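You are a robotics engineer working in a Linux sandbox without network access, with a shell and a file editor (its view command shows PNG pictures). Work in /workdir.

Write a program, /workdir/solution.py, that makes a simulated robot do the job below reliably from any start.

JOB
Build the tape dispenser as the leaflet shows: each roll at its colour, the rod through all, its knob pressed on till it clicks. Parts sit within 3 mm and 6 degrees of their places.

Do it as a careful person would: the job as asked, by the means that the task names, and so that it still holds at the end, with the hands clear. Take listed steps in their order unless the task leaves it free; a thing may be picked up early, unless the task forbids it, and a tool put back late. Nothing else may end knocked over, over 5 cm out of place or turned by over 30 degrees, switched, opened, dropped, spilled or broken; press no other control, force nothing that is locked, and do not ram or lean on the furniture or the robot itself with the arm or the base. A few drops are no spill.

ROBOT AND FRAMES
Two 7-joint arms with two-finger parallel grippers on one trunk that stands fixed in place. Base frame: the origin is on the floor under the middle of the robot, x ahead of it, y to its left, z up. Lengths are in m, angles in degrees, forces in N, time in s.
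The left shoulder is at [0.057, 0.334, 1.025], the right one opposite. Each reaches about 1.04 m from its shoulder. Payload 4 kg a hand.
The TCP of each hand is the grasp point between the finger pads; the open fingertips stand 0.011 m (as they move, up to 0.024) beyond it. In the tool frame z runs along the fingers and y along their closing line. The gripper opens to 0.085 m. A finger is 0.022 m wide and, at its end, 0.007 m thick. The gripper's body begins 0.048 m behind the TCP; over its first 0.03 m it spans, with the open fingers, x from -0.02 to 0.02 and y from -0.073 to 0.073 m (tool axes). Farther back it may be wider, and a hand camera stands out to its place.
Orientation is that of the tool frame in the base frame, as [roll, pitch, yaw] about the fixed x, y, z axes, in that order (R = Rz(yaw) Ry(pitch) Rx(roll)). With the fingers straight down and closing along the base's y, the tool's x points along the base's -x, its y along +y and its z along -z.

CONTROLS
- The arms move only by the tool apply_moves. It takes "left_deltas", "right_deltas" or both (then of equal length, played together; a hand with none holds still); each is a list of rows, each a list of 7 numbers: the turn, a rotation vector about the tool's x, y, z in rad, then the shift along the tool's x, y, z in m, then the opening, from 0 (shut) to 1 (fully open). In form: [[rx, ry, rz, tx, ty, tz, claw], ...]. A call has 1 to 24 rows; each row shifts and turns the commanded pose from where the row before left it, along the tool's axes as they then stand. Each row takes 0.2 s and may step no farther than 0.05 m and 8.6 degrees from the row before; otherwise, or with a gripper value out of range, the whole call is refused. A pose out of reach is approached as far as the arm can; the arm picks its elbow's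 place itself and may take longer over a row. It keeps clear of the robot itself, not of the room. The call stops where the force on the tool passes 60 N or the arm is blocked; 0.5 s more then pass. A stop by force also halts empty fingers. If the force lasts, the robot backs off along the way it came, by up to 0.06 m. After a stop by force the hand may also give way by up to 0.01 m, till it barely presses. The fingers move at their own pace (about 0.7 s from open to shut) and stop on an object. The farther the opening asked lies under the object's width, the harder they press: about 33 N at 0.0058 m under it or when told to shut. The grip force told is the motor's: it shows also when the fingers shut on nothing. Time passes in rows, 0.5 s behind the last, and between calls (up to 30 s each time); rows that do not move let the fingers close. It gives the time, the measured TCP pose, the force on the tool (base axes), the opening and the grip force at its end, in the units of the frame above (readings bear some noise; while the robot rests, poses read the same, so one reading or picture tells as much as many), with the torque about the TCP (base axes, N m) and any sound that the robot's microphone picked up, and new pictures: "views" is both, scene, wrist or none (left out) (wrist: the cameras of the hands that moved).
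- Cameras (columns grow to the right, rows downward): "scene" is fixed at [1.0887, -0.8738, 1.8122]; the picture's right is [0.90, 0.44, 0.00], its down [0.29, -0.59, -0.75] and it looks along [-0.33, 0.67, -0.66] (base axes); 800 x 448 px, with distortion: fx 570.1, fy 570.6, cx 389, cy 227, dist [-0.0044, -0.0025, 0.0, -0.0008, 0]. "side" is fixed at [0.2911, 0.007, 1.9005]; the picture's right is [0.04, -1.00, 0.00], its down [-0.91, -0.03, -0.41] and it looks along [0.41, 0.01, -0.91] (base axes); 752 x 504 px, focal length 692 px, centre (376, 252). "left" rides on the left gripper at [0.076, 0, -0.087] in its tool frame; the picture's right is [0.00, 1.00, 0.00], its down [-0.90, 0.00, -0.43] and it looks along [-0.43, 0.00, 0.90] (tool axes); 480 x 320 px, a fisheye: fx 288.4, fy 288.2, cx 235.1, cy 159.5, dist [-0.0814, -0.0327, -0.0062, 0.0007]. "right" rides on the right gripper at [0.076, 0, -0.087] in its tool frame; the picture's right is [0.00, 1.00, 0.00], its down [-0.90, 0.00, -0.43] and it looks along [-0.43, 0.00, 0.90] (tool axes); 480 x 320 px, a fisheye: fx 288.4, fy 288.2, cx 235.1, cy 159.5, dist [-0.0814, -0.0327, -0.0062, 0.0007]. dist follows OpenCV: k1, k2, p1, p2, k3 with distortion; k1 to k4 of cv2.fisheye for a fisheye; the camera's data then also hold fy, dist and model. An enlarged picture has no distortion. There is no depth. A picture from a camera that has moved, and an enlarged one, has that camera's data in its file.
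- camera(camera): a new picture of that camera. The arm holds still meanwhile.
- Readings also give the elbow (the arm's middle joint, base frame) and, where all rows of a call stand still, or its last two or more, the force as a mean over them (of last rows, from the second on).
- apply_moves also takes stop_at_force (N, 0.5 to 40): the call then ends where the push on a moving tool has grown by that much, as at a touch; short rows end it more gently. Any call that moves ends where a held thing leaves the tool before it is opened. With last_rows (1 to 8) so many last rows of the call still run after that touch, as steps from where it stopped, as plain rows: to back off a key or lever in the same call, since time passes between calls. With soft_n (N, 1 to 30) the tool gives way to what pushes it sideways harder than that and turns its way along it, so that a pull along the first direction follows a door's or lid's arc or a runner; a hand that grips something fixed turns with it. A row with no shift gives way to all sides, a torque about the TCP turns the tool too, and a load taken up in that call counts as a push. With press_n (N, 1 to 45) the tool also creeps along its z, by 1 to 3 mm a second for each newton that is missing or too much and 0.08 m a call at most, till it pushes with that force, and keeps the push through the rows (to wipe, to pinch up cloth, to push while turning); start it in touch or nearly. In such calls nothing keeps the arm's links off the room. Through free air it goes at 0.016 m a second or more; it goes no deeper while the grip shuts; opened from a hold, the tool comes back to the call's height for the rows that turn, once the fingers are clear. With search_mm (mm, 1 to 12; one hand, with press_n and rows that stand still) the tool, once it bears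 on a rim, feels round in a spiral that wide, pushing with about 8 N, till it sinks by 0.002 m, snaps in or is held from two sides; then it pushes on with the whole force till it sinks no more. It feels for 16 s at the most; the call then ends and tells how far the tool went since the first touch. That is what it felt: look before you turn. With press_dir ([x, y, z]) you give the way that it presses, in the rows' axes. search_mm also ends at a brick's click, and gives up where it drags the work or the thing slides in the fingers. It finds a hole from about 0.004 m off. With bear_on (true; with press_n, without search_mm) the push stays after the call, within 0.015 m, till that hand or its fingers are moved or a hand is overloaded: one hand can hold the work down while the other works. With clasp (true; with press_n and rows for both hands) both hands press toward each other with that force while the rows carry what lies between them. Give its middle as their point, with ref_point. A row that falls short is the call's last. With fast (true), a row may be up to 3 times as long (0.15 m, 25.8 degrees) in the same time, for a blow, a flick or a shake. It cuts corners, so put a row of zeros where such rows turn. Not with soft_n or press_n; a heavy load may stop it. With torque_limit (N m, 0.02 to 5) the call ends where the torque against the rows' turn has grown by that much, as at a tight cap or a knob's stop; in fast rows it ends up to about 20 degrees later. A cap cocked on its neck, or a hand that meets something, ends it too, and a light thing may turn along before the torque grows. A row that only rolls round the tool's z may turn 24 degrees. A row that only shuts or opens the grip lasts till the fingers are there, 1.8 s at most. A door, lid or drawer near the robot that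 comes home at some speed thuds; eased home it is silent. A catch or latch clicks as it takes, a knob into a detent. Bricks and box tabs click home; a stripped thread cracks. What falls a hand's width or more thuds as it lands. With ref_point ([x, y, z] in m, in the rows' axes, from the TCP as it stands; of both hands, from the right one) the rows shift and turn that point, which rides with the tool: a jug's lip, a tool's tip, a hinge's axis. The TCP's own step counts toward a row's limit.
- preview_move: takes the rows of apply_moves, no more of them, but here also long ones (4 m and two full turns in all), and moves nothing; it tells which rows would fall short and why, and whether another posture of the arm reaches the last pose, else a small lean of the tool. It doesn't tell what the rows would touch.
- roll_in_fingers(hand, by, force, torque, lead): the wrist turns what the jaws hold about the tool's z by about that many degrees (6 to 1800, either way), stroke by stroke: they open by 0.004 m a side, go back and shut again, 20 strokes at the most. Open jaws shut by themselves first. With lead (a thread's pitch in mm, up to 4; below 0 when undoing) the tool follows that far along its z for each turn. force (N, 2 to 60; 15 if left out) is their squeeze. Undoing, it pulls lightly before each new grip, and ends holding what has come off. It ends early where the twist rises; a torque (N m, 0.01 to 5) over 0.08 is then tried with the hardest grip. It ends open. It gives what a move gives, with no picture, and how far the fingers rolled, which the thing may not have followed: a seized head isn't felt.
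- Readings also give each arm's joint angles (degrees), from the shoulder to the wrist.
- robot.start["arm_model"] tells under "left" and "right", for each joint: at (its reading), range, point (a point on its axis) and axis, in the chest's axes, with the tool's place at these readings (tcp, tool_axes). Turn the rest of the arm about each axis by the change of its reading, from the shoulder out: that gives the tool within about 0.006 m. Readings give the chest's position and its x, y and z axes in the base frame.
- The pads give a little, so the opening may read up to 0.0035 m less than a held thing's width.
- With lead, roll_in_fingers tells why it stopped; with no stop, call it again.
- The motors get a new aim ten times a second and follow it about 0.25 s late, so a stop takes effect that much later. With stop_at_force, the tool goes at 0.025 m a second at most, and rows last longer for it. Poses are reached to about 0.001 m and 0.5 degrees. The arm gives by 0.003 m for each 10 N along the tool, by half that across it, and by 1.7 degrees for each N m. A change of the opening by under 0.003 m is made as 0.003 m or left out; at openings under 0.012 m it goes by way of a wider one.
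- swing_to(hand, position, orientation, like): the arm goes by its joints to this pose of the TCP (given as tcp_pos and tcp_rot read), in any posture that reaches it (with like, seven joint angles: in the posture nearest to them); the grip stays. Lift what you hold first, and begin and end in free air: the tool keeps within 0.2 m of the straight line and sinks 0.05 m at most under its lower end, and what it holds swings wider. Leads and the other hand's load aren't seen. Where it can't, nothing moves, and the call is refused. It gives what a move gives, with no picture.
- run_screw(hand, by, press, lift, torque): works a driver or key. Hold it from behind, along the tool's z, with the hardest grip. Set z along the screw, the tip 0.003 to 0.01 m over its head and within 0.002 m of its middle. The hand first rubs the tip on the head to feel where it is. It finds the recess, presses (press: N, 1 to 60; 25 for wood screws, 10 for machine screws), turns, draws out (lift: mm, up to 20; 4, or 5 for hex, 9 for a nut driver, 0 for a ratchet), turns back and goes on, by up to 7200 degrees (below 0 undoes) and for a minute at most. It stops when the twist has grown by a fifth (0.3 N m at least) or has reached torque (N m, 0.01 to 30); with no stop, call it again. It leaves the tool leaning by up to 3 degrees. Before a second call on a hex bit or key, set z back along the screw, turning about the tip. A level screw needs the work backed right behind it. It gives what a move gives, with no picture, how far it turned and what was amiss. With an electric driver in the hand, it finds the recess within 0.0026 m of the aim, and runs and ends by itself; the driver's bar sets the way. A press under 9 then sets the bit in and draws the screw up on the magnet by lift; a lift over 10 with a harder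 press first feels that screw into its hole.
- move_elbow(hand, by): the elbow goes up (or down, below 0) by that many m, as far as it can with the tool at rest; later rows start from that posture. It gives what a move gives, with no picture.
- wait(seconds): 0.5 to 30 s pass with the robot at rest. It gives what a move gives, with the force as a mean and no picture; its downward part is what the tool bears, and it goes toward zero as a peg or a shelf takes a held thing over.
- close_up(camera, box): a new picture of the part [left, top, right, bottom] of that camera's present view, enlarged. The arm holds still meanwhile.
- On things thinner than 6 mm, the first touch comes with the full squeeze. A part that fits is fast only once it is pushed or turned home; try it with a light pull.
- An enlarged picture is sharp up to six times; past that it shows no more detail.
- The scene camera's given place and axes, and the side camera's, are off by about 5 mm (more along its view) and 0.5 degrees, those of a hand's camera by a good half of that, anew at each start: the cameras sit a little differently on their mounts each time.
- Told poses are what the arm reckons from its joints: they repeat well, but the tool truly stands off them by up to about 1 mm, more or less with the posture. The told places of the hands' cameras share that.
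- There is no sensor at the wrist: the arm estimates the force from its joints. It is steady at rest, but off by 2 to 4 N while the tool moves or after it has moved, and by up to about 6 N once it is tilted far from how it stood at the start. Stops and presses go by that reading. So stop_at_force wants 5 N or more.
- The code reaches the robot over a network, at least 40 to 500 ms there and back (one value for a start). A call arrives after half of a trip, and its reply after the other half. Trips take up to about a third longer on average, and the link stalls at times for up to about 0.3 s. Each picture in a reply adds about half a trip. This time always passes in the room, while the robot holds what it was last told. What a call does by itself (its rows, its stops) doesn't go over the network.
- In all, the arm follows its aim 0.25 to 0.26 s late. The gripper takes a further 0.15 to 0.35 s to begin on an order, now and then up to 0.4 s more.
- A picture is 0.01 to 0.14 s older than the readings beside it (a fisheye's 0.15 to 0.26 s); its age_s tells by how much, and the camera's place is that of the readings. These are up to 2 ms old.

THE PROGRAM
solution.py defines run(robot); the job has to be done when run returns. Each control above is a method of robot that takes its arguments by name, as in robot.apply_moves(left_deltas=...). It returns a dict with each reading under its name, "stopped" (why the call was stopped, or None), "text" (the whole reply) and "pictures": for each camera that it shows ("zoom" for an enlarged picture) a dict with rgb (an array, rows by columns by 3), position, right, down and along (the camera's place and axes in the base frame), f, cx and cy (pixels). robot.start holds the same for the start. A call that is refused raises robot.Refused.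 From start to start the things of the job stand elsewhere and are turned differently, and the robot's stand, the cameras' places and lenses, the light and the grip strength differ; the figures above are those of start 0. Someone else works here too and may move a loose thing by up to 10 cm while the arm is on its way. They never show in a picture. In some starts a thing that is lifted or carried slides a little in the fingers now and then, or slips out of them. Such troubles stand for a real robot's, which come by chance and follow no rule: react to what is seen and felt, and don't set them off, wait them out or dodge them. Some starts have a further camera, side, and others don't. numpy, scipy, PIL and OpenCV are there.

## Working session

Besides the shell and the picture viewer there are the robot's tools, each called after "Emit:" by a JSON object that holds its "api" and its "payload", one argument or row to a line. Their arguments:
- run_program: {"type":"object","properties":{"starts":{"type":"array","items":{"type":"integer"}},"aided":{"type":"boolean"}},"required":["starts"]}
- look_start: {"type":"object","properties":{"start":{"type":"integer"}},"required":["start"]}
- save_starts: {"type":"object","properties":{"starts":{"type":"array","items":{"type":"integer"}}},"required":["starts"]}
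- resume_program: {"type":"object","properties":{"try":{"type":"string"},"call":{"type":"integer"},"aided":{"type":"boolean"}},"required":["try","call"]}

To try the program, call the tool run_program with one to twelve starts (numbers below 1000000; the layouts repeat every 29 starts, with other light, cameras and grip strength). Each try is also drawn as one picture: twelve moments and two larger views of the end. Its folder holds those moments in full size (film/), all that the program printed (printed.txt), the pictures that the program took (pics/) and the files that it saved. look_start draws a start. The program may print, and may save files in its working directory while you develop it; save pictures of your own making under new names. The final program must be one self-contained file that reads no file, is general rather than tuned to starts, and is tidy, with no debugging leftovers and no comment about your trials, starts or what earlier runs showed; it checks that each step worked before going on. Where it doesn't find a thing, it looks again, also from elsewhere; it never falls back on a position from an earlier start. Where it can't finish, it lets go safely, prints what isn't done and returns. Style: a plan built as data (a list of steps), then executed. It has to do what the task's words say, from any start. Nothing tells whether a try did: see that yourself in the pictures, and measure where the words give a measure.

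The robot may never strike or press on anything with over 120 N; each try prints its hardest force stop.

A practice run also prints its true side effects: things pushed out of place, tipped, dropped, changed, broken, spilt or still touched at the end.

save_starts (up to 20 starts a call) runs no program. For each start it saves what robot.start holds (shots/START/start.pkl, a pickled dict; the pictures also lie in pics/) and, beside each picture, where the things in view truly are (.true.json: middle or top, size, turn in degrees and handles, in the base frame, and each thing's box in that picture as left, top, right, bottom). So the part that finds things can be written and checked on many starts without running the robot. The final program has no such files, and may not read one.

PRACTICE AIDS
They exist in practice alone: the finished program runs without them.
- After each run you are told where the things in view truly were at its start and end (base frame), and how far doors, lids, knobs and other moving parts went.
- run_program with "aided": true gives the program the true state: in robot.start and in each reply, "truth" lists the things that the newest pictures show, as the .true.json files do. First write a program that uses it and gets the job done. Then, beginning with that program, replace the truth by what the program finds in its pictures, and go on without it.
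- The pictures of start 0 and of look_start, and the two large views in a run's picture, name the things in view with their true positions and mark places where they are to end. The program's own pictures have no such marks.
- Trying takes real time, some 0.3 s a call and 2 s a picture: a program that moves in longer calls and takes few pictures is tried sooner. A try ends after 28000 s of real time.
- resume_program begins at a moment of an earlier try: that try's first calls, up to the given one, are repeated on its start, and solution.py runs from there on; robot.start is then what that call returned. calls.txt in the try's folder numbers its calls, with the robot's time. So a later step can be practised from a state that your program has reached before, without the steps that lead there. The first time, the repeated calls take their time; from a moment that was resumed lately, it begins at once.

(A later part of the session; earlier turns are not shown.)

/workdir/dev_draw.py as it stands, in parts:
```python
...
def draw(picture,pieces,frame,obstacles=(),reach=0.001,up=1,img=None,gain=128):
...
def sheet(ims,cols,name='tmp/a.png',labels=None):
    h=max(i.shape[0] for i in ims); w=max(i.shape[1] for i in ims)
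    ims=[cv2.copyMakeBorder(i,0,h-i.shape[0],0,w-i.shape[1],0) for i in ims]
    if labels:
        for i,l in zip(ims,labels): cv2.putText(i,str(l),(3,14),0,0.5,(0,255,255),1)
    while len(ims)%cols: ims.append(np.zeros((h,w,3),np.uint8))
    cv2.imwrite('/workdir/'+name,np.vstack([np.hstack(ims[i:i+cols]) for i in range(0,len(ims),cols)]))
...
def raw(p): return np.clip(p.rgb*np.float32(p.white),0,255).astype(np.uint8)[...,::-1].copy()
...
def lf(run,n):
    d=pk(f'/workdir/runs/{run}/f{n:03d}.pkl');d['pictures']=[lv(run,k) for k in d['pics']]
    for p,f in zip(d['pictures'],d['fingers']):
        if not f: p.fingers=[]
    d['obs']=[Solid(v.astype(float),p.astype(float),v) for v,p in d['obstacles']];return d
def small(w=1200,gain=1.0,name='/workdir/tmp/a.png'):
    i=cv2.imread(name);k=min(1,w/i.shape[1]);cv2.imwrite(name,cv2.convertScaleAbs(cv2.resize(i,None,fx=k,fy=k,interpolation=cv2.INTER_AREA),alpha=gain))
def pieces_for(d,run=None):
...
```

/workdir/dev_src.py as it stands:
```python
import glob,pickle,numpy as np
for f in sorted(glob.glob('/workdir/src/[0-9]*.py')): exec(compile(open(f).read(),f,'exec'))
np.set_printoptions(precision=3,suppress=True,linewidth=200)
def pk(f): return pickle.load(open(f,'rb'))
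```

```bash
cd /workdir && cat src/60_scene.py src/80_plan.py dev_tail.py
```

```text
# ---------------------------------------------------------------- what stands where

def hole_contrast(part, frame, pictures, obstacles):
    """How much the part's hole stands out from the face around it, if the part lies this way round."""
    mouths, radius = part.hole
    angles = np.linspace(0, 2 * np.pi, 16, endpoint=False)
    circle = radius * np.c_[np.cos(angles), 0 * angles, np.sin(angles)]
    contrasts = [0.0]
    for picture, mouth in itertools.product(pictures, mouths):
        inner, outer = (apply(frame, mouth + scale * circle) for scale in (0.65, 1.35))
        facing = np.sign(mouth[1]) * frame[:3, 1] @ unit(picture.eye - apply(frame, mouth))
        seen = picture.sees(inner, obstacles) & picture.sees(outer, obstacles)
        if facing > 0.25 and seen.sum() >= 10:
            steps = np.log((picture.colours(inner[seen]) + 0.03) / (picture.colours(outer[seen]) + 0.03))
            contrasts.append(np.linalg.norm(steps, axis=1).mean())
    return max(contrasts)


class Scene:
    """The parts as the hands' cameras last saw them."""

    OVERHEAD = (-0.04, 0, 0.26)
    ASLANT = [(-0.02, 0.13, 0.19), (-0.13, 0, 0.19), (-0.02, -0.13, 0.19)]

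    def __init__(self, left, right):
        self.left, self.right = left, right
        self.base = Part("base", base_pieces(), 0)
        self.partitions = [partition_part() for _ in SLOTS]
        self.rolls = {colour: roll_part(colour) for colour in COLOURS}
        self.rod, self.knob = rod_part(), knob_part()
        self.parts = [self.base, *self.partitions, *self.rolls.values(), self.rod, self.knob]
        self.stands, self.marks = [], None

    def things(self, but=None):
        return [solid for part in self.parts if part is not but and not part.doubtful for solid in part.solids()]

    def other(self, hand):
        return self.right if hand is self.left else self.left

    def obstacles(self, hand, but=None):
        return self.stands + self.things(but) + self.other(hand).solids()

    def move_base(self, frame):
        self.base.frame = frame
        for part in self.parts:
            if part.place is not None:
                part.frame = frame @ part.place

    # ---- finding things

    def survey(self):
        """Finds the parts as they are laid out, and from them the stands that they are in."""
        left, right = self.left.look(), self.right.look()
        self.spot([self.base], left, 0.5)
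        self.spot(self.partitions, left, 0.55)
        self.spot([self.knob], left, 0.4)
        coloured = [roll for colour, roll in self.rolls.items() if colour != "white"]
        for roll in coloured:
            self.spot([roll], right, 0.5)
        row = [roll.frame for roll in coloured if not roll.doubtful]
        self.spot([self.rolls["white"]], right, 0.25, around(row, 0.065) if row else anywhere)
        self.spot([self.rod], right, 0.4)
        for part in (self.knob, self.rod):
            if not part.doubtful:
                part.doubtful = not self.examine(self.nearer_hand(part), part, part.frame, tumbled=False)
        for part in [self.base] + [part for part in self.parts if part.doubtful and part is not self.base]:
            self.find(part)
        self.stands = (partition_stand(self.partitions) + roll_stand(self.rolls.values())
                       + rod_stand(self.rod) + knob_stand(self.knob))

    def spot(self, parts, picture, least, region=anywhere):
        for part, (score, frame) in zip(parts, search(parts[0], [picture], self.things(), region, count=len(parts))):
            if score > least:
                part.frame, part.doubtful = frame, False

    def nearer_hand(self, part):
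        if part.frame is None or self.base.frame is None:
            return self.right if part.kind in ("roll", "rod") else self.left
        return self.left if part.frame[1, 3] > min(self.base.frame[1, 3] - 0.03, 0.05) else self.right

    def find(self, part):
        """Looks for the part where it last was, then all over the table."""
        part.doubtful, tumbled = True, part is not self.base
        spots = [(self.left if y > 0 else self.right, (0.68, y), anywhere) for y in (0.28, 0.02, -0.25, 0.52, -0.45)]
        if part.frame is not None:
            spots.sort(key=lambda spot: abs(spot[1][1] - part.frame[1, 3]))
            spots.insert(0, (self.nearer_hand(part), part.frame[:2, 3], around([part.frame], 0.15)))
        for hand, spot, region in spots:
            self.make_room(hand)
            hand.face((*spot, TABLE), (-0.04, 0, 0.3))
            for score, frame in search(part, [hand.look()], self.things(), region, tumbled, count=2):
                if score > 0.3 and self.examine(hand, part, frame, tumbled):
                    part.doubtful = False
                    return
        raise Trouble(f"the {part} is nowhere to be seen")

    def examine(self, hand, part, guess, tumbled):
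        """Looks closely at a likely place, from several sides; tells whether the part is there, and notes how it lies."""
        corners = part.corners(guess)
        middle, span = (corners.min(0) + corners.max(0)) / 2, np.ptp(corners, axis=0)
        self.make_room(hand)
        pictures = []
        for view in [self.OVERHEAD] + ([] if part is self.base else self.ASLANT):
            hand.face(middle, view)
            pictures.append(hand.look(box(np.maximum(span, 0.6 * span.max()) + 0.025, middle).vertices))
        obstacles, tilt = self.obstacles(hand, part), 5 if tumbled else 0
        freedom = part.freedom((0.004, 0.004, 0.004 if tumbled else 0.001), (tilt, tilt, 3))
        found = search(part, pictures, self.things(part), around([guess], 0.035), tumbled, count=3, apart=0.008)
        frames = [frame @ turn("z", 180) if part is self.base and frame[1, 1] < 0 else frame for _, frame in found]
        fit = max((fit_pose(pictures, part.pieces, frame, freedom, obstacles) for frame in frames),
                  key=lambda fit: fit.share * fit.count)
        if part.hole:
            fit = max(fit, fit_pose(pictures, part.pieces, fit.frame @ turn("x", 180), freedom, obstacles),
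                      key=lambda fit: fit.share + hole_contrast(part, fit.frame, pictures, obstacles))
        if fit.share < 0.4:
            return False
        part.frame = fit.frame
        if part is self.base:
            self.move_base(fit.frame)
            self.marks = self.marks or self.read_marks(pictures[0])
        return True

    def read_marks(self, picture):
        """The colours of the cradles' marks, from left to right."""
        tints = chroma(picture.colours(apply(self.base.frame, [(MARK_X, y, BASE_SIZE[2]) for y in CRADLES])))
        marks = min(itertools.permutations(COLOURS), key=lambda order: np.sum((tints - [COLOURS[c] for c in order])**2))
        if np.linalg.norm(tints - [COLOURS[colour] for colour in marks], axis=1).max() > 0.55:
            raise Trouble("the colour marks cannot be read")
        self.base.pieces = base_pieces(marks)
        return marks

    def make_room(self, hand):
        self.other(hand).go(self.other(hand).aside)

    # ---- following things

    def track(self, hand, part, along, about, reach=0.006):
        """Fits the part to a new picture; tells whether it is about where it was."""
        reaches = [reach * factor for factor in (1, 0.5, 0.25)] + [0.0008]
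        fit = fit_pose([hand.look(part.corners())], part.pieces, part.frame, part.freedom(along, about),
                       self.obstacles(hand, part), reaches)
        if fit.share < 0.4 or fit.count < 15:
            return False
        part.frame = fit.frame
        return True

    def track_base(self, hand):
        found = self.track(hand, self.base, (0.003, 0.003, 0.001), (0, 0, 1.5))
        self.move_base(self.base.frame)
        return found

    def track_load(self, hand):
        """Sees how the load sits in the fingers, where it can only have slid and turned along the pads."""
        part, closing = hand.load, abs(hand.grasp.tool[:3, 1])
        if self.track(hand, part, 0.004 - 0.0037 * closing, 0.4 + 4 * closing, 0.008):
            hand.held = inv(hand.tcp) @ part.frame


# ---------------------------------------------------------------- the plan

@dataclass
class Step:
    name: str
    action: object
    arguments: tuple = ()
    attempts: int = 5


PLAN = [
    Step("find the parts", Job.look_around, attempts=2),
    *(Step(f"partition into slot {slot + 1}", Job.seat_partition, (slot,)) for slot in range(len(SLOTS))),
    *(Step(f"roll onto mark {cradle + 1}", Job.seat_roll, (cradle,)) for cradle in range(len(CRADLES))),
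    Step("rod through all", Job.thread_rod),
    Step("knob on till it clicks", Job.press_knob),
    Step("check the dispenser", Job.finish, attempts=2),
]


def carry_out(job, step):
    for _ in range(step.attempts):
        try:
            step.action(job, *step.arguments)
            return True
        except (Trouble, job.robot.Refused) as trouble:
            print(f"{step.name}: {trouble}")
            job.recover()
    return False


def run(robot):
    job = Job(robot)
    for index, step in enumerate(PLAN):
        if not carry_out(job, step):
            print("Not done:", "; ".join(step.name for step in PLAN[index:]))
            return
    print("The dispenser is built.")


# ======== development only
import pickle,time as _time,traceback
np.set_printoptions(precision=1,suppress=True,linewidth=200)
LOG=open('log.txt','w')
def log(*a):
    print(*a,file=LOG);LOG.flush()
def vec(T): return np.r_[T[:3,3]*1e3,np.degrees(Rotation.from_matrix(T[:3,:3]).as_rotvec())]
TRUTH=[[]];CALL=[0]
class Spy:
    def __init__(s,r): s._r=r;s.start=r.start;s.Refused=r.Refused;TRUTH[0]=r.start.get('truth') or []
    def __getattr__(s,k):
        def f(**a):
            CALL[0]+=1;n=CALL[0]
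            try: d=getattr(s._r,k)(**a)
            except s.Refused as e:
                log(f'#{n} {k} REFUSED',e);raise
            if d.get('truth'): TRUTH[0]=d['truth']
            if k in('apply_moves','swing_to','move_elbow','wait'):
                hs=[h for h in('left','right') if h+'_deltas' in a or a.get('hand')==h]
                extra=[l[:110] for l in d['text'].split('\n') if not l.startswith(('time','left','right','chest'))]
                for h in hs: log(f'    #{n} t{d["time"]} {"feel" if "stop_at_force" in a else k[:5]} {h[0]} p',np.array(d[h+'_tcp_pos'])*1e3,'F',d[h+'_contact_force'],'w',d[h+'_grip_width'],'q',np.round(d[h+'_joint angles']).astype(int),*extra)
            return d
        return f
NP=[0];_look=Hand.look
def look(self,*a,**k):
    p=_look(self,*a,**k);NP[0]+=1;p.n=NP[0]
    d=dict(p.__dict__);d.pop('fingers');d['rgb']=cv2.imencode('.png',np.round(p.rgb*np.float32(self.white)).astype(np.uint8))[1];d.update(white=self.white,truth=TRUTH[0],tcp=self.tcp,width=self.width,hand=self.name)
    pickle.dump(d,open(f'v{NP[0]:03d}.pkl','wb'));return p
Hand.look=look
def _kind(pieces):
    v=np.ptp(pieces[0].solid.vertices,axis=0)*1e3
    return {104:'dispenser base',70:'partition',56:'satin roll',10:'sight'}.get(round(v[0]),'steel rod' if len(pieces)==2 and abs(v[1]-20)<.1 else 'rod knob' if len(pieces)==1 else 'pads')
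def _err(kind,F):
    name='dispenser base' if kind=='sight' else kind
    c=apply(F,{'dispenser base':(0,0,0.012),'steel rod':(0,0.097,0)}.get(name,(0,0,0)))
    ts=[t for t in TRUTH[0] if t['name']==name]
    if not ts: return ''
    t=min(ts,key=lambda t:np.linalg.norm(t['centre']-c));y=t['yaw']+(0 if 'rod' in name else 90)
    return f"err {(c-t['centre'])*1e3} yaw {(heading(F)-y+90)%180-90:.1f} tilt {t['tilt']}"
_fit=fit_pose;NF=[0]
def fit_pose(pictures,pieces,guess,freedom,obstacles=(),reaches=(0.006,0.003,0.0015,0.0008)):
    f=_fit(pictures,pieces,guess,freedom,obstacles,reaches);k=_kind(pieces);NF[0]+=1
    pickle.dump(dict(pics=[p.n for p in pictures],fingers=[bool(p.fingers) for p in pictures],kind=k,guess=guess,freedom=freedom,reaches=reaches,frame=f.frame,share=f.share,by=traceback.extract_stack()[-3].name+'.'+traceback.extract_stack()[-2].name,obstacles=[(s.vertices.astype('f4'),s.planes.astype('f4')) for s in obstacles],err=_err(k,f.frame)),open(f'f{NF[0]:03d}.pkl','wb'))
    log(f'  #{CALL[0]} f{NF[0]} v{[p.n for p in pictures]} {traceback.extract_stack()[-3].name} {k.split()[-1]} {f.share:.2f}/{f.count} d',vec(inv(guess)@f.frame),_err(k,f.frame));return f
_search=search
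def search(part,pictures,*a,**k):
    t=_time.process_time();r=_search(part,pictures,*a,**k);log(f'  #{CALL[0]} search v{[p.n for p in pictures]} {part} {_time.process_time()-t:.1f}s',*[f'{s:.2f} {vec(F).round().astype(int)} {_err(_kind(part.pieces),F)[:22]}|' for s,F in r[:2]]);return r
_hc=hole_contrast
def hole_contrast(*a):
    r=_hc(*a);log(f'  hole {r:.2f}');return r
_carry=carry_out
def carry_out(job,step):
    log(f'STEP #{CALL[0]}',step.name);return _carry(job,step)
_print=print
def print(*a,**k):
    _print(*a,**k)
    if not k: log('SAY',*a)
_run=run
def run(robot):
    try: _run(Spy(robot))
    except Exception: log(traceback.format_exc());_print(traceback.format_exc()[-400:])
```

```bash
cd /workdir && cat src/70_job.py; cat lg.sh show.py trk.py dev_draw.py
```

```text
# ---------------------------------------------------------------- the job

@dataclass
class Choice:
    """A way to take a part: by which of its frames, with which grasp, and where that frame ends in the base's."""
    frame: np.ndarray
    grasp: Grasp
    place: np.ndarray = None


class Job:
    def __init__(self, robot):
        self.robot = robot
        self.left, self.right = self.hands = Hand(robot, "left"), Hand(robot, "right")
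        self.scene = Scene(*self.hands)

    # ---- choosing grasps

    def endings(self, hand, part, place, run_up):
        """The grasps with which the hand can build the part in: each with its cost and its way of lying there."""
        def effort(place, grasp):
            return max(hand.effort(shift(z=z) @ self.scene.base.frame @ place @ move @ grasp.tool)
                       for move in (np.eye(4), shift(y=run_up)) for z in (0, 0.07))

        places = likenesses(part, place) if part.kind in ("rod", "knob") else [place]
        ends = [(grasp, min(places, key=lambda place: effort(place, grasp))) for grasp in GRASPS[part.kind]]
        return [(grasp.cost + effort(end, grasp), grasp, end) for grasp, end in ends if effort(end, grasp) < np.inf]

    def feasible(self, hand, part, options):
        """Of the costed choices, those that the hand can reach without touching anything else, easiest first."""
        obstacles = self.scene.stands + self.scene.things(part)
        tools = [choice.frame @ choice.grasp.tool for _, choice in options]
        costs = [cost + max(hand.effort(tool), hand.effort(shift(z=0.07) @ tool)) for (cost, _), tool in zip(options, tools)]
        for index in np.argsort(costs):
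            tool, choice = tools[index], options[index][1]
            if (costs[index] < np.inf and clearance(tool, choice.grasp, obstacles, way_out(tool)) > 0.001
                    and hand.reaches(tool)):
                yield choice

    def direct_choice(self, hand, part, place, run_up):
        options = [(cost, Choice(frame, grasp, end)) for cost, grasp, end in self.endings(hand, part, place, run_up)
                   for frame in likenesses(part, part.frame)]
        return next(self.feasible(hand, part, options), None)

    def edge_choice(self, hand, part, place, run_up):
        """A grasp across the edges of a fallen part from which the other hand can take it over."""
        options = [(grasp.cost, Choice(part.frame, grasp)) for grasp in edge_grasps(part)]
        endings = self.endings(self.scene.other(hand), part, place, run_up)
        return next((choice for choice in self.feasible(hand, part, options)
                     if self.meeting(hand, part, choice.grasp.tool, choice.grasp.width, endings)), None)

    def meeting(self, giver, part, tool, width, endings):
        """Where to hold the part out, and the other hand's choice, its frame given in the part's; or None."""
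        taker = self.scene.other(giver)
        position = (0.6, np.clip(self.scene.base.frame[1, 3], -0.08, 0.08), TABLE + 0.17)
        spins = [turn("y", spin) for spin in (range(0, 360, 30) if part.round else [0])]
        options = []
        for (cost, grasp, end), spin, flip, forward in itertools.product(endings, spins, (0, 180), (10, 30)):
            choice = Choice(spin @ turn("z", flip), grasp, end)
            tools = {giver: tool, taker: choice.frame @ grasp.tool}
            if tools[giver][:3, 2] @ tools[taker][:3, 2] < 0.2:
                frame = meeting_frame(tools[self.left], tools[self.right], position, forward)
                options.append((cost + sum(hand.effort(frame @ tools[hand]) for hand in tools), frame, choice))
        for cost, frame, choice in sorted(options, key=lambda option: option[0])[:40]:
            second = frame @ choice.frame @ choice.grasp.tool
            if (cost < np.inf and clearance(second, choice.grasp, gripper_at(frame @ tool, width), -second[:3, 2]) > 0.003
                    and giver.reaches(frame @ tool) and taker.reaches(second)):
                return frame, choice
        return None

    # ---- getting a part into a hand

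    def pick_up(self, hand, part, choice, chooser):
        """Takes the part, watching it on the way in, and lifts it clear; gives the choice that it was taken by."""
        scene = self.scene
        scene.make_room(hand)
        freedom = (0.002, 2) if has_tumbled(part) else ((0.004, 0.004, 0.001), (1, 1, 3))
        for _ in range(4):
            if choice is None:
                break
            part.frame, tool = choice.frame, choice.frame @ choice.grasp.tool
            hand.opening = choice.grasp.opening
            hand.go(shift(*0.055 * way_out(tool)) @ tool)
            if not scene.track(hand, part, *freedom, 0.008):
                break
            distance, angle = gap(part.frame, choice.frame)
            if distance < 0.01 and angle < 8:
                seen, tool = part.frame, part.frame @ choice.grasp.tool
                hand.move(shift(*0.045 * way_out(tool)) @ tool)
                if not (hand.feel(tool, 0.02, 7) and scene.track(hand, part, 0.002, 2, 0.004)):
                    break
                if gap(part.frame, seen)[0] < 0.003:
                    for neighbour in scene.parts:
                        neighbour.doubtful |= leans_on(neighbour, part)
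                    hand.take(part, choice.grasp)
                    hand.move(shift(*0.025 * way_out(tool)) @ tool, 0.015)
                    hand.rise()
                    return choice
            choice = chooser()
        part.doubtful = True
        raise Trouble(f"the {part} is not where it was")

    def hand_over(self, giver, place, run_up):
        """Passes the load to the other hand, which takes it by its faces; gives that hand's choice."""
        scene, part, taker = self.scene, giver.load, self.scene.other(giver)
        scene.track_load(giver)
        meeting = self.meeting(giver, part, inv(giver.held), giver.width, self.endings(taker, part, place, run_up))
        if meeting is None:
            raise Trouble(f"the {part} cannot be handed over")
        frame, choice = meeting
        giver.go(frame @ inv(giver.held))
        scene.track_load(giver)
        taker.opening = choice.grasp.opening
        for back in (0.09, 0.05):
            taker.move(part.frame @ choice.frame @ choice.grasp.tool @ shift(z=-back))
            if not scene.track(taker, part, 0.002, 2):
                raise Trouble(f"the {taker.name} hand does not see the {part} that is held out to it")
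            giver.held = inv(giver.tcp) @ part.frame
        if not taker.feel(part.frame @ choice.frame @ choice.grasp.tool, 0.01):
            taker.move(taker.aim @ shift(z=-0.06), 0.02)
            raise Trouble("the hands got in each other's way")
        taker.take(part, choice.grasp)
        taker.taken_at = shift(*frame[:2, 3], TABLE + part.height - 0.004) @ choice.grasp.tool
        giver.release(0.013)
        giver.move(giver.aim @ shift(z=-0.08), 0.02)
        scene.make_room(taker)
        return choice

    def fetch(self, hands, parts, place, run_up=0.0):
        """Gets the easiest of the parts into one of the hands; gives that hand and where the part's frame is to end."""
        scene = self.scene
        for part in [scene.base, *parts]:
            if part.doubtful:
                scene.find(part)
        parts = sorted(parts, key=lambda part: (has_tumbled(part), gap(part.frame, scene.base.frame)[0]))
        ways = [self.direct_choice] + [self.edge_choice] * (parts[0].kind in ("partition", "roll"))
        for way, part, hand in itertools.product(ways, parts, hands):
            chooser = functools.partial(way, hand, part, place, run_up)
            choice = chooser()
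            if choice:
                choice = self.pick_up(hand, part, choice, chooser)
                if choice.place is None:
                    return scene.other(hand), self.hand_over(hand, place, run_up).place
                return hand, choice.place
        parts[0].doubtful = True
        raise Trouble(f"the {parts[0]} cannot be gripped where it lies")

    def put_back(self, hand):
        """Sets the load down where it was taken."""
        part = hand.load
        hand.go(hand.taken_at)
        hand.feel(hand.taken_at, 0.02)
        hand.release()
        part.doubtful = True

    def recover(self):
        """Leaves both hands empty and clear of everything."""
        for hand in self.hands:
            for action in (lambda: hand.load and self.put_back(hand), hand.rise):
                try:
                    action()
                except (Trouble, self.robot.Refused) as trouble:
                    print(f"While clearing the {hand.name} hand: {trouble}")

    # ---- the steps

    def look_around(self):
        for hand in self.hands:
            hand.opening = OPEN
            hand.swing_home()
            hand.calibrate()
        self.scene = Scene(*self.hands)
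        self.scene.survey()

    def see_base(self, hand):
        """Checks the base's pose from where the hand is, and looks for the base if it has been moved."""
        base = self.scene.base
        if not self.scene.track_base(hand):
            base.doubtful = True
            if not self.scene.examine(hand, base, base.frame, tumbled=False):
                raise Trouble("the base is not where it was")
            base.doubtful = False

    def lower_in(self, hand, place, seat):
        """Lowers the load to the place, lets go, and checks that it has settled on its seat."""
        scene, part, grasp = self.scene, hand.load, hand.grasp
        for _ in range(3):
            hand.go(scene.base.frame @ place @ shift(x=-0.09) @ grasp.tool)
            scene.track_load(hand)
            self.see_base(hand)
            tool = scene.base.frame @ place @ inv(hand.held)
            if part.kind == "roll":
                tool[2, 3] = (scene.base.frame @ place @ grasp.tool)[2, 3]
            hand.go(tool)
            hand.move(hand.above(tool, TABLE + (PARTITION_TOP if part.kind == "roll" else BASE_SIZE[2]) + 0.008), 0.02)
            if hand.feel(tool) or hand.tcp[2, 3] - tool[2, 3] < (0.006 if part.kind == "partition" else 0.01):
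                break
        else:
            raise Trouble(f"the {part} does not go in")
        hand.release(0.008 if part.kind == "partition" else 0.006)
        hand.rise()
        hand.grip(0.06)
        part.frame = scene.base.frame @ seat
        seen = scene.track(hand, part, (0.001, 0.002, 0.001), 2, 0.004)
        if not (seen and self.sits_at(part, seat)):
            scene.find(part)
        if not self.sits_at(part, seat):
            raise Trouble(f"the {part} does not sit in its place")
        part.place = seat

    def sits_at(self, part, seat):
        gaps = [gap(frame, self.scene.base.frame @ seat) for frame in likenesses(part, part.frame)]
        return any(distance < 0.0025 and angle < 5 for distance, angle in gaps)

    def seat_partition(self, slot):
        seat = shift(0, SLOTS[slot], PARTITION_SEAT)
        loose = [part for part in self.scene.partitions if part.place is None]
        self.lower_in(*self.fetch(self.hands, loose, shift(z=-0.0005) @ seat), seat)

    def seat_roll(self, cradle):
        roll = self.scene.rolls[self.scene.marks[cradle]]
        self.lower_in(*self.fetch(self.hands[::-1], [roll], shift(0, CRADLES[cradle], ROLL_RELEASE)),
                      shift(0, CRADLES[cradle], ROLL_SEAT))

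    def watch_base(self):
        self.left.opening = OPEN
        self.left.face(apply(self.scene.base.frame, (0, 0.03, 0)), Scene.OVERHEAD)
        self.see_base(self.left)

    def sight(self, hand, side, obstacles):
        """The base's frame as the hand sees the outermost partition and its hole from that side."""
        base, pieces = self.scene.base.frame, end_face(side)
        picture = hand.look(apply(base, pieces[1].solid.vertices), 4)
        fit = fit_pose([picture], pieces, base, (0.002, 0.0004, 0.0015, 0, 0, 0), obstacles, (0.004, 0.002, 0.001, 0.0006))
        if fit.share < 0.3:
            raise Trouble("the hole for the rod is not to be seen")
        return fit.frame

    def aim_rod(self, start):
        """Brings the rod's tip before the first hole; gives the base's frame as seen from there."""
        hand, rod, scene = self.right, self.scene.rod, self.scene
        hand.move(scene.base.frame @ start @ inv(hand.held), 0.02)
        pictures = [hand.look(points) for points in (rod.solids()[0].vertices, apply(rod.frame, box((0.03, 0.07, 0.03), (0, ROD_TIP - 0.02, 0)).vertices))]
        fit = fit_pose(pictures, rod_part(steel_on_wood).pieces, rod.frame, (0.0004, 0.002, 0.003, 2, 0, 0.7),
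                       reaches=(0.008, 0.004, 0.002, 0.001, 0.0006))
        if fit.share < 0.3:
            raise Trouble("the rod is not to be seen in the fingers")
        rod.frame, hand.held = fit.frame, inv(hand.tcp) @ fit.frame
        return self.sight(hand, -1, rod.solids())

    def thread_rod(self):
        scene, hand, rod = self.scene, self.right, self.scene.rod
        travel = ROD_TIP - HEAD_HALF
        run_up = shift(y=-travel - 0.016)
        _, place = self.fetch([hand], [rod], shift(0, ROD_HOME - 0.0005, HOLE_HEIGHT), run_up[1, 3])
        hand.go(scene.base.frame @ place @ run_up @ hand.grasp.tool)
        self.watch_base()
        for _ in range(3):
            hand.go(scene.base.frame @ place @ run_up @ inv(hand.held))
            base, before = self.aim_rod(place @ run_up), scene.base.frame
            start = base @ place @ run_up @ inv(hand.held)
            hand.move(start)
            for depth in [PITCH * i + 0.012 for i in range(5)] + [travel]:
                free = hand.feel(base @ place @ shift(y=depth - travel) @ inv(hand.held))
                if not (scene.track_base(self.left) and free and gap(scene.base.frame, before)[0] < 0.004):
                    break
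            else:
                hand.release(0.012)
                rod.place = shift(0, ROD_HOME, ROD_REST)
                scene.move_base(scene.base.frame)
                hand.move(shift(*-0.02 * base[:3, 1]) @ hand.aim)
                return
            hand.move(start, 0.01)
            self.see_base(self.left)
        raise Trouble("the rod does not pass through the holes")

    def back_rod(self):
        """Sets the right hand's shut fingers just behind the rod's head."""
        hand, rod = self.right, self.scene.rod
        tool = grasp_at((0, -HEAD_HALF - 0.0087, -0.006), turn("z", -90) @ lean(-30), 0, 0).tool
        stop = min((frame @ tool for frame in likenesses(rod, rod.frame)), key=hand.effort)
        behind = shift(*-0.015 * rod.frame[:3, 1]) @ stop
        hand.opening = 0
        hand.go(behind)
        hand.move(behind, 0.02)
        hand.move(stop, 0.005)

    def press_knob(self):
        scene, hand, knob = self.scene, self.left, self.scene.knob
        run_up = shift(y=KNOB_DEPTH + 0.016)
        _, place = self.fetch([hand], [knob], shift(0, ROD_HOME + KNOB_ON_ROD, ROD_REST), run_up[1, 3])
        hand.face(apply(scene.base.frame, (-0.03, 0.06, 0)), Scene.OVERHEAD)
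        self.see_base(hand)
        self.back_rod()
        hand.go(scene.base.frame @ place @ run_up @ inv(hand.held))
        for x, z in KNOB_TRIES:
            hand.move(scene.base.frame @ place @ run_up @ inv(hand.held), 0.02)
            scene.track_load(hand)
            base = self.sight(hand, 1, scene.rod.solids() + knob.solids()) @ shift(x, 0, z)
            hand.move(base @ place @ shift(y=KNOB_DEPTH + 0.005) @ inv(hand.held), 0.005)
            hand.feel(base @ place @ shift(y=0.002) @ inv(hand.held), 0.002, 5)
            if apply(inv(base @ place), knob.frame[:3, 3])[1] < 0.004:
                break
        else:
            raise Trouble("the knob does not go onto the rod")
        hand.release(0.011)
        knob.place = place
        axis, on = base[:3, 1], hand.aim
        hand.move(shift(*0.025 * axis) @ on, 0.01)
        hand.grip(0)
        hand.move(shift(*0.019 * axis) @ on, 0.005)
        clicked = self.squeeze()
        rows = [hand.rows(shift(*0.05 * hand.side * axis) @ hand.aim, count=8) + hand.still() for hand in self.hands]
        self.both(*rows)
        if not clicked:
            raise Trouble("the knob did not click")

    def both(self, left, right, **options):
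        reply = self.robot.apply_moves(left_deltas=left, right_deltas=right, **options)
        for hand in self.hands:
            hand.read(reply)
            hand.aim = hand.tcp.copy()
        return reply

    def squeeze(self):
        """Presses knob and rod together between both hands, harder and harder; tells whether it clicked."""
        return any("snap" in str(self.both(self.left.still(8), self.right.still(8), clasp=True, press_n=force).get("heard"))
                   for force in (6, 12, 18, 24, 32, 40))

    def finish(self):
        self.right.go(self.right.aside)
        self.watch_base()
        for hand in self.hands:
            hand.opening = OPEN
            hand.go(hand.aside)


#!/bin/bash
# lg.sh RUN FROM TO [m]: log between call numbers; m includes moves
awk -v a=$2 -v b=$3 -v m=$4 '{if(match($0,/#[0-9]+/)) n=substr($0,RSTART+1,RLENGTH-1)+0; if(n>=a&&n<=b&&(m!=""||$0!~/^    #/||$0~/stopped|heard/)) print}' runs/$1/log.txt | sed 's/  */ /g; s/\[ /[/g; s/-0\. /0 /g; s/\([ []\)0\. /\10 /g; s/ tilt / t/; s/ q \[[^]]*\]//; s/the force on the tool changed by as much as was asked.*/TOUCH/; s/; the commanded.*//' | cut -c1-${W:-150}
import sys
from dev_draw import *
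run=sys.argv[1];cols=int(sys.argv[2]);ns=[int(x) for x in sys.argv[3:]]
sheet([raw(lv(run,n)) for n in ns],cols,labels=ns)
import sys,glob,pickle
run=sys.argv[1];last={}
for f in sorted(glob.glob(f'runs/{run}/v*.pkl')):
    for t in pickle.load(open(f,'rb'))['truth']:
        if t['name'] in('dispenser base','partition tray','satin roll tray'):
            v=(round(t['centre'][0]*1e3),round(t['centre'][1]*1e3),t['yaw'])
            if last.get(t['name'],v)!=v: print(f[-8:-4],t['name'][:9],last[t['name']],v,end=' | ')
            last[t['name']]=v
print()
from dev_src import *
def draw(picture,pieces,frame,obstacles=(),reach=0.001,up=1,img=None,gain=128):
    if img is None:
        img=np.clip(picture.rgb*gain,0,255).astype(np.uint8)[...,::-1].copy()
        if up!=1: img=cv2.resize(img,None,fx=up,fy=up,interpolation=cv2.INTER_CUBIC)
    m=edge_matches(picture,pieces,frame,reach,obstacles)
    if m:
        pts,n,e,v=m;px=picture.project(apply(frame,pts));d=e-(px*n).sum(1);sc=picture.pixels_per_metre(frame[:3,3])
        for p,dd,vv in zip(px,d,v):
            c=(0,0,255) if not vv else (0,255,0) if abs(dd)<max(0.0005*sc,1.2) else (255,0,255)
            cv2.circle(img,tuple(int(round(x*16)) for x in (p+.5)*up-.5),16,c,-1,cv2.LINE_AA,4)
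    return img
def sheet(ims,cols,name='tmp/a.png',labels=None):
    h=max(i.shape[0] for i in ims); w=max(i.shape[1] for i in ims)
    ims=[cv2.copyMakeBorder(i,0,h-i.shape[0],0,w-i.shape[1],0) for i in ims]
    if labels:
        for i,l in zip(ims,labels): cv2.putText(i,str(l),(3,14),0,0.5,(0,255,255),1)
    while len(ims)%cols: ims.append(np.zeros((h,w,3),np.uint8))
    cv2.imwrite('/workdir/'+name,np.vstack([np.hstack(ims[i:i+cols]) for i in range(0,len(ims),cols)]))
def vec(T): return np.r_[T[:3,3]*1e3,np.degrees(Rotation.from_matrix(T[:3,:3]).as_rotvec())]
def lv(run,n):
    d=pk(f'/workdir/runs/{run}/v{n:03d}.pkl');p=Picture.__new__(Picture);p.__dict__.update(d);p.rgb=cv2.imdecode(d['rgb'],1).astype(np.float32)/np.float32(d['white']);p.fingers=grip_solids(p);return p
def raw(p): return np.clip(p.rgb*np.float32(p.white),0,255).astype(np.uint8)[...,::-1].copy()
def tframe(t):
    n=t['name']
    if n=='steel rod': return upright(t['centre'],t['yaw']-180)@shift(0,-0.097,0)
    if n=='rod knob': return upright(t['centre'],t['yaw'])
    if n=='dispenser base' or 'tray' in n: return upright((*t['centre'][:2],0.74),t['yaw']+90)
    return upright(t['centre'],(t['yaw']+180)%180-90)
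def lvw(run,n,w):
    p=lv(run,n);p.rgb=p.rgb*np.float32(p.white)/np.float32(w);p.white=w;return p
def whites(run): return {h:table_white(raw(lv(run,n))[...,::-1]) for h,n in(('left',3),('right',6))}
def grip_solids(p): return gripper_at(p.tcp,p.width)[:6]
def lf(run,n):
    d=pk(f'/workdir/runs/{run}/f{n:03d}.pkl');d['pictures']=[lv(run,k) for k in d['pics']]
    for p,f in zip(d['pictures'],d['fingers']):
        if not f: p.fingers=[]
    d['obs']=[Solid(v.astype(float),p.astype(float),v) for v,p in d['obstacles']];return d
def small(w=1200,gain=1.0,name='/workdir/tmp/a.png'):
    i=cv2.imread(name);k=min(1,w/i.shape[1]);cv2.imwrite(name,cv2.convertScaleAbs(cv2.resize(i,None,fx=k,fy=k,interpolation=cv2.INTER_AREA),alpha=gain))
def pieces_for(d,run=None):
    k=d['kind']
    if k=='dispenser base': return base_pieces(list(COLOURS))
    if k=='partition': return partition_part().pieces
    if k=='rod knob': return knob_part().pieces
    if k=='steel rod': return rod_part(steel_on_wood if 'aim' in d['by'] else white_look).pieces
    if k=='sight': return end_face(-1 if 'aim' in d['by'] else 1)
    if k=='satin roll':
        c=d['pictures'][0].colours(apply(d['frame'],lathe((-.003,.0275),(.003,.0275)).vertices)[:]);t=np.median(chroma(c),axis=0)
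        return roll_part(min(COLOURS,key=lambda k:np.linalg.norm(t-COLOURS[k]))).pieces
```

View /workdir/start0/pics/000_side.png

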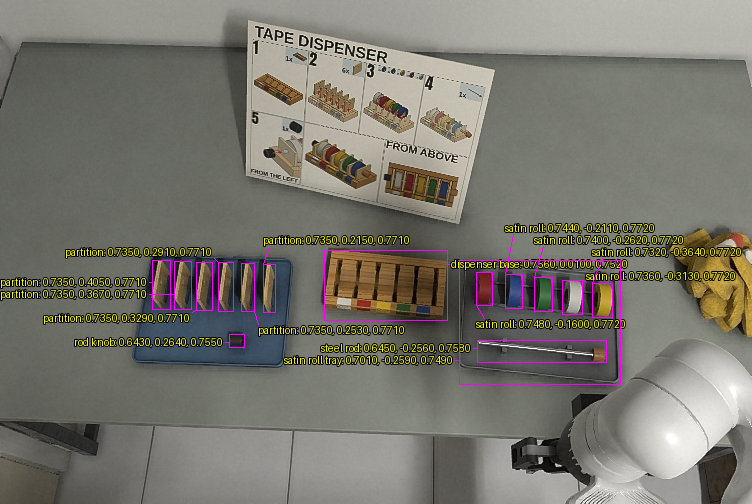

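```bash
cd /workdir && ls runs && grep -n "STEP" runs/017_start1/log.txt | tail -3 && W=170 ./lg.sh 017_start1 $(grep "STEP.*rod" runs/017_start1/log.txt | head -1 | sed 's/STEP #\([0-9]*\).*/\1/') 345 m | head -70
```

```text
003_start0
004_start0
005_start0
006_start1
006_start10
006_start2
006_start22
006_start4
006_start7
007_start0
008_start0
009_start0
010_start0
011_start0
012_start0
013_start1
013_start2
013_start3
013_start4
013_start5
013_start6
013_start7
013_start8
014_start2
015_start2
016_start2
017_start1
017_start4
017_start8
226:STEP #208 roll onto mark 4
245:STEP #226 roll onto mark 5
264:STEP #244 rod through all
 #244 f67 v[73] lower_in roll 0.99/127 d [0 0.5 0.8 0.1 0 0.1] err [0.5 0.2 1. ] yaw 0.4 t3
STEP #244 rod through all
 #245 t312.8 apply r p [670.5 -75.7 853.6] F [0.4, -0.9, -0.3] w 0.0364
 #246 t315.1 apply r p [625.2 -239.2 850.4] F [-0.2, 0.3, 2.1] w 0.0364
 #247 f68 v[74] pick_up rod 0.70/143 d [0.1 0 -0.5 -2. 0 -0.2] err [0.1 -0.3 -3.9] yaw -0.1 t90
 #248 t316.2 apply r p [625.3 -238.5 817.8] F [-1.1, -0.9, -0.1] w 0.0364
 #249 t318.8 feel r p [629.5 -238.3 772.9] F [-1.0, -2.2, 0.7] w 0.0364
 #250 f69 v[75] pick_up rod 0.74/94 d [-0.2 2.5 0.1 2.3 0 0.1] err [-0.3 2.2 -0.1] yaw 0.2 t90
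 #251 t320.1 apply r p [629.6 -238.3 773.3] F [-1.0, -2.3, 1.1] w 0.0216
 #252 t321.2 apply r p [627.8 -238.1 798. ] F [-1.3, -0.6, -0.7] w 0.0216
 #253 t322.6 apply r p [627.9 -238.7 853.6] F [-1.1, -1.0, -0.3] w 0.0216
 #254 t324.1 apply r p [738.5 -170.3 853.2] F [-1.2, -0.3, -0.3] w 0.0216
 #255 t326.9 apply l p [650.7 185.8 895.5] F [-0.8, 0.5, 3.2] w 0.0848
 #256 f70 v[76] track_base base 0.97/517 d [0 0.7 1. 0 0. 0.1] err [0.5 -0.4 1.3] yaw 0.4 t0
 #257 t328.0 apply r p [738.4 -169.5 852.5] F [-1.2, -1.5, 0.7] w 0.0216
 #258 t329.4 apply r p [739.7 -170.7 802.7] F [-1.7, -0.6, 0.0] w 0.0216
 #260 f71 v[77, 78] thread_rod rod 0.85/140 d [-0.1 0.4 0.6 0.7 0 -0.3] err [0 0.3 -2.2] yaw -8.4 t88
 #261 f72 v[79] aim_rod sight 0.88/73 d [-0.6 -0.1 -1.5 0 0. 0 ] err [-0.1 -0.5 -0.3] yaw 0.4 t0
 #262 t330.7 apply r p [738.2 -170. 801.2] F [-1.6, -0.1, -0.6] w 0.0216
 #263 t332.7 feel r p [737.6 -142.3 800.9] F [-1.5, -1.2, 0.1] w 0.0216
 #264 f73 v[80] track_base base 0.67/357 d [0.4 -0.2 -0.1 0 0. 0.1] err [0.8 -9.5 1.2] yaw 0.4 t0
 #265 t335.1 feel r p [734.6 -108.1 800.7] F [-1.1, -3.4, 0.8] w 0.0216
 #266 f74 v[81] track_base base 0.41/218 d [0.3 -1.5 0.1 0 0. -0.8] err [2.2 -44. 1.3] yaw -0.4 t0
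 #267 t337.4 feel r p [732. -73. 801.1] F [-2.1, -1.1, 0.9] w 0.0216
 #268 f75 v[82] track_base base 0.29/156 d [-1.1 0 0 0 0. 0 ] err [3.1 -66. 1.3] yaw -0.4 t0
 #269 t340.4 apply r p [738.3 -170.8 800.8] F [-1.5, -0.7, 0.3] w 0.0216
 #270 f76 v[83] track_base base 0.29/156 d [-1.1 0 0 0 0. 0 ] err [3.1 -66. 1.2] yaw -0.4 t0
 #271 t342.1 apply r p [737.8 -170.8 852.1] F [0.3, -1.1, 0.2] w 0.0216
 #272 t344.3 apply r p [609. -316.3 946.3] F [0.0, -0.9, -0.4] w 0.0216
 #273 t346.6 apply r p [479.3 -459. 1029.6] F [1.9, 0.1, -0.4] w 0.0216
 #274 t347.5 apply l p [652.2 155.6 908.7] F [-0.6, 0.2, 1.4] w 0.0848
 #275 search v[84] base 0.3s 0.16 [709 165 740 0 0 116] err [-9.6 -56.1 0 | 0.16 [695 158 740 0 0 -126] err [-23.6 -63.1 0 |
 #275 f77 v[84] examine base 0.04/8 d [-0.6 7.3 0.3 0 0. 0.4] err [-3.3 -52.3 0.3] yaw -66.3 t0
 #275 f78 v[84] examine base 0.04/9 d [1.8 0 -0.1 0 0. -0.6] err [-22.5 -61.7 -0.1] yaw 50.3 t0
 #275 f79 v[84] examine base 0.03/7 d [0.4 0 0 0. 0 -0.4] err [-26.3 -77.7 0 ] yaw 36.8 t0
SAY rod through all: the base is not where it was
 #276 t350.6 apply r p [555.2 -349.6 939.7] F [0.3, -1.6, 0.0] w 0.0216
 #277 t352.9 apply r p [629.1 -238. 851.6] F [-0.9, -0.6, 0.2] w 0.0216
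 #278 t356.9 feel r p [629.7 -238.7 774. ] F [-0.2, -0.9, 2.1] w 0.0216
 #279 t358.5 apply r p [629.9 -238.6 774.7] F [-0.4, -1.1, 1.6] w 0.0316
 #280 t360.1 apply r p [630.5 -238.7 851.9] F [-1.1, -1.7, 0.3] w 0.0316
 #281 t362.4 apply r p [554.7 -348.6 940.9] F [0.7, -1.5, 1.1] w 0.0316
 #282 t364.8 apply r p [479.8 -459.8 1029.9] F [1.5, -0.9, 0.0] w 0.0316
 #283 t365.8 apply l p [649.8 155.6 935.7] F [0.9, 1.7, 0.8] w 0.0848
 #284 search v[85] base 0.6s 0.20 [668 284 740 0 0 -90] err [-51. 63.3 0 | 0.19 [680 249 740 0 0 32] err [-38.6 27.7 0 |
 #285 t368.0 apply l p [607.2 280.6 934.9] F [0.7, -0.1, 1.5] w 0.0848
 #286 search v[86] base 0.6s 0.43 [718 267 740 0 0 -177] err [-1.4 45.7 0 ] y| 0.37 [718 296 740 0 0 0] err [-1.4 75.1 0 ] y|
 #287 t369.8 apply l p [646.9 266.4 907. ] F [0.6, 1.1, 2.3] w 0.0848
 #288 search v[87] base 0.4s 0.38 [717 263 740 0 0 2] err [-1.7 42.1 0 ] y| 0.26 [740 276 740 0 0 94] err [20.6 54.6 0 ] y|
 #288 f80 v[87] examine base 0.34/110 d [-0.4 4.7 1.6 0 0. 0.1] err [-2.2 46.7 1.6] yaw -0.4 t0
 #288 f81 v[87] examine base 0.12/39 d [2. -0.1 2.1 0 0. -1.6] err [20.7 52.6 2.1] yaw 89.7 t0
 #288 f82 v[87] examine base 0.06/13 d [-3.5 -7.3 0.3 0 0. -5.4] err [19.6 38.7 0.3] yaw 33.5 t0
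 #289 t371.6 apply l p [647.2 297.7 906.9] F [1.9, 0.1, 1.2] w 0.0848
 #290 search v[88] base 0.6s 0.41 [717 267 740 0 0 -177] err [-2.1 45.8 0 ] y| 0.30 [715 291 740 0 0 3] err [-3.5 69.6 0 ] y|
 #290 f83 v[88] examine base 0.36/117 d [0 1.1 1.4 0 0. -0.2] err [-2.2 46.9 1.4] yaw -0.4 t0
 #290 f84 v[88] examine base 0.28/96 d [0.3 -1.4 1.4 0 0. -0.7] err [-3.1 68.3 1.4] yaw -0.3 t0
 #290 f85 v[88] examine base 0.27/89 d [0.4 -0.6 1.3 0 0. 0.2] err [-3.7 81.4 1.3] yaw -0.3 t0
 #291 t374.9 apply l p [607.3 18.9 935.2] F [-0.4, 0.7, 2.0] w 0.0848
 #292 search v[89] base 0.6s 0.18 [692 206 740 0 0 29] err [-26.5 -15.3 0 | 0.17 [685 263 740 0 0 -148] err [-33.8 42.2 0 |
 #293 t379.0 apply l p [608. 521.4 935.4] F [1.4, -0.4, 2.8] w 0.0848
 #294 search v[90] base 0.6s 0.36 [718 258 740 0 0 2] err [-1.1 36.9 0 ] y| 0.29 [717 296 740 0 0 -178] err [-2.3 75.3 0 ] y|
 #295 t381.8 apply l p [646.8 257. 906.7] F [0.7, 0.7, 1.1] w 0.0848
 #296 search v[91] base 0.4s 0.39 [717 266 740 0 0 2] err [-2. 44.7 0 ] y| 0.24 [736 267 740 0 0 -138] err [17.2 46.2 0 ] y|
 #296 f86 v[91] examine base 0.37/119 d [-0.2 1.4 1.5 0 0. 0.7] err [-2.3 46.2 1.5] yaw -0.5 t0
 #296 f87 v[91] examine base 0.06/14 d [1.3 -5.6 -1.2 0 0. -0.3] err [21.9 43. -1.2] yaw 39.2 t0
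 #296 f88 v[91] examine base 0.12/39 d [3.3 -0.1 1.7 0 0. -2.3] err [20.5 52.1 1.7] yaw 89.7 t0
 #297 t385.1 apply l p [480.9 461.3 1030.2] F [0.7, 0.5, 3.3] w 0.0848
 #298 t387.4 apply r p [608.5 -249. 929. ] F [1.3, -1.7, -1.2] w 0.0316
 #299 search v[92] base 0.6s 0.32 [805 -505 740 0 0 -118] err [85.7 -725.7 | 0.29 [807 -476 740 0 0 19] err [88.3 -697.3 |
 #300 t389.1 apply l p [480. 460.3 1030.1] F [1.2, 2.1, 1.6] w 0.0848
```

```bash
cd /workdir && cat > t_v.py <<'E'
import sys
from dev_draw import *
run=sys.argv[1];cols=int(sys.argv[2]);ims=[];lab=[]
for n in map(int,sys.argv[3:]):
    d=lf(run,n)
    for p in d['pictures']:
        ims.append(draw(p,pieces_for(d),d['frame'],d['obs'],img=raw(p)));lab.append(f'f{n} v{p.n}')
sheet(ims,cols,labels=lab);small(1400)
E
python t_v.py 017_start1 3 68 69 71 72
```

```text
(no output)
```

View /workdir/tmp/a.png

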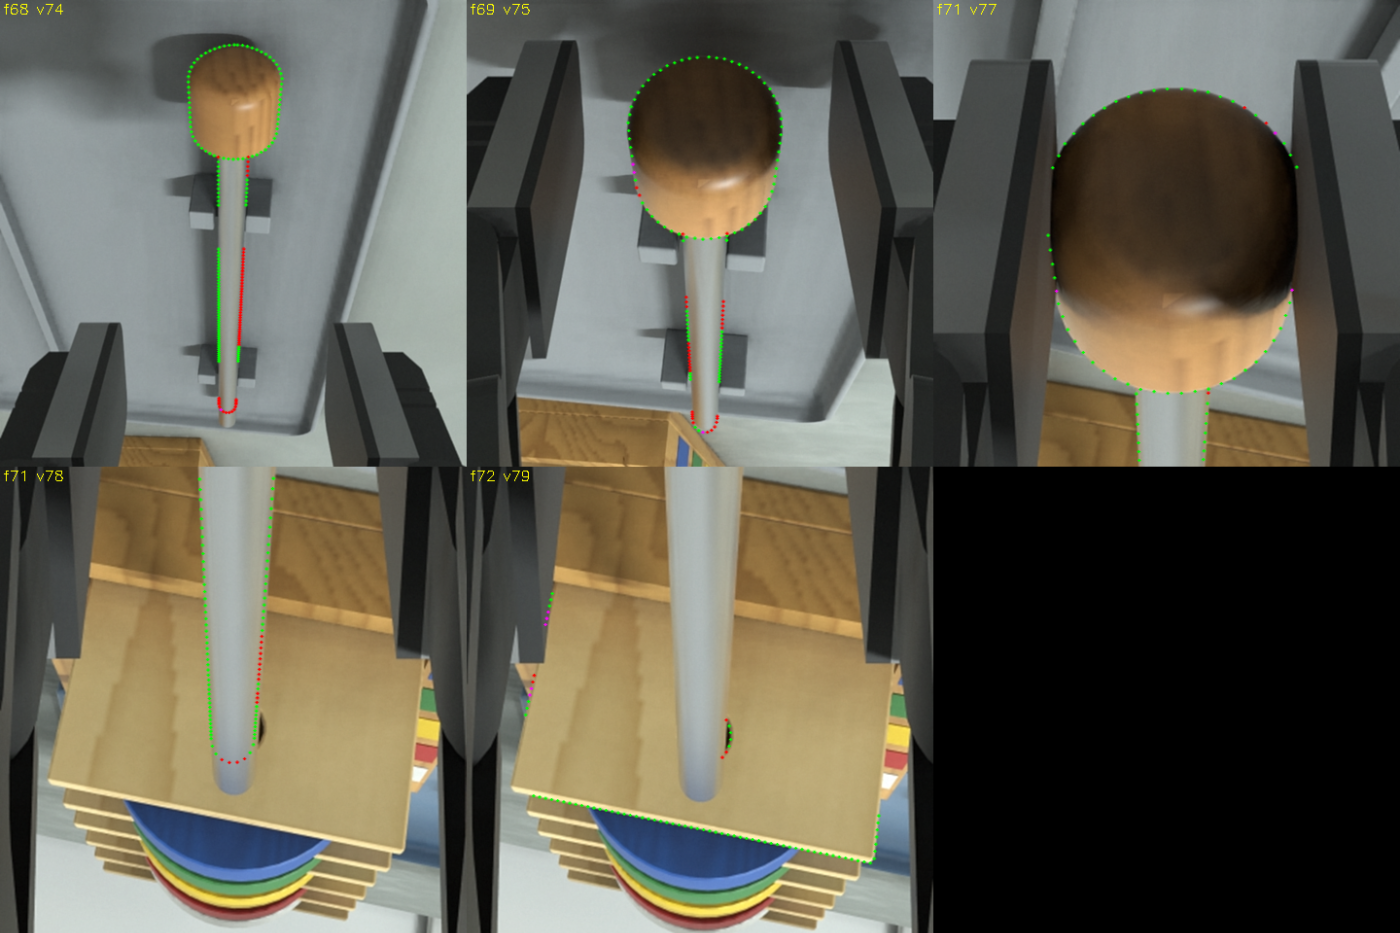

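```bash
cd /workdir && W=150 ./lg.sh 017_start8 172 190 m; sed -n '178,184p' runs/017_start8/calls.txt | cut -c1-700
```

```text
 #172 t288.0 feel r p [679.6 -97.7 812.8] F [0.6, 1.7, 1.5] w 0.0364
 #173 f47 v[53] pick_up roll 0.98/127 d [-0.2 0.1 -0.3 0 0 0.1] err [0.3 -0.4 0.6] yaw -0.3 t3
 #174 t290.3 apply r p [679.7 -97.7 813. ] F [0.8, 1.6, 1.5] w 0.02
 #175 t291.8 apply r p [679.2 -97.8 837.8] F [0.7, 1.0, -1.4] w 0.02
 #176 t293.4 apply r p [679.6 -98.1 892.9] F [1.8, 1.6, -0.1] w 0.02
 #177 t296.4 apply r p [644.9 135. 892.8] F [0.6, 1.9, 0.6] w 0.02
 #178 f48 v[54] track_load roll 0.96/73 d [-0.4 0 0.6 0 0 0 ] err [0.4 -0.7 1.6] yaw 0.1 t3
 #179 f49 v[55] track_base base 0.93/396 d [0.3 -0.4 -0.2 0 0. -0.1] err [0.5 -0.3 0.1] yaw -0.2 t0
 #180 t300.2 apply r p [734.6 138.8 891.9] F [1.7, 1.8, 0.9] w 0.02
 #181 t301.5 apply r p [736.1 135.5 877.5] F [2.0, 1.1, -0.5] w 0.02
 #182 t304.5 feel r p [736.3 138.7 827.9] F [1.2, 0.9, 2.1] w 0.02
 #183 t306.4 apply r p [736.4 140.1 828.4] F [1.2, 0.5, 1.6] w 0.0265
 #184 t307.6 apply r p [737. 139.8 848.9] F [0.3, 1.8, 1.3] w 0.0265
 #185 t309.4 apply r p [737.2 139.7 849.1] F [-0.2, 1.4, 1.5] w 0.0605
 #186 f50 v[56] lower_in roll 0.98/126 d [0 2.8 0.7 -0.2 0 0 ] err [0 0.2 0.8] yaw -0.3 t7
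 #187 t314.5 apply r p [480.1 -461.1 1029.1] F [1.6, 1.6, 0.4] w 0.0605
 #188 t317.7 apply l p [671.6 142.3 932.1] F [2.5, 0.4, 0.8] w 0.0599
 #189 search v[57] red roll 1.7s 0.12 [749 22 753 -85 -17 14] err [2.2 -118.1 -2| 0.12 [751 147 801 -82 47 -25] err [3.9 7.5 18.7] y|
 #190 t321.2 apply r p [480.8 -459.8 1029.7] F [0.5, 0.5, 0.1] w 0.0605
178 296.9 s close_up
179 297.5 s close_up
180 300.2 s apply_moves
181 301.5 s apply_moves
182 304.5 s apply_moves
183 306.4 s apply_moves
184 307.6 s apply_moves
```

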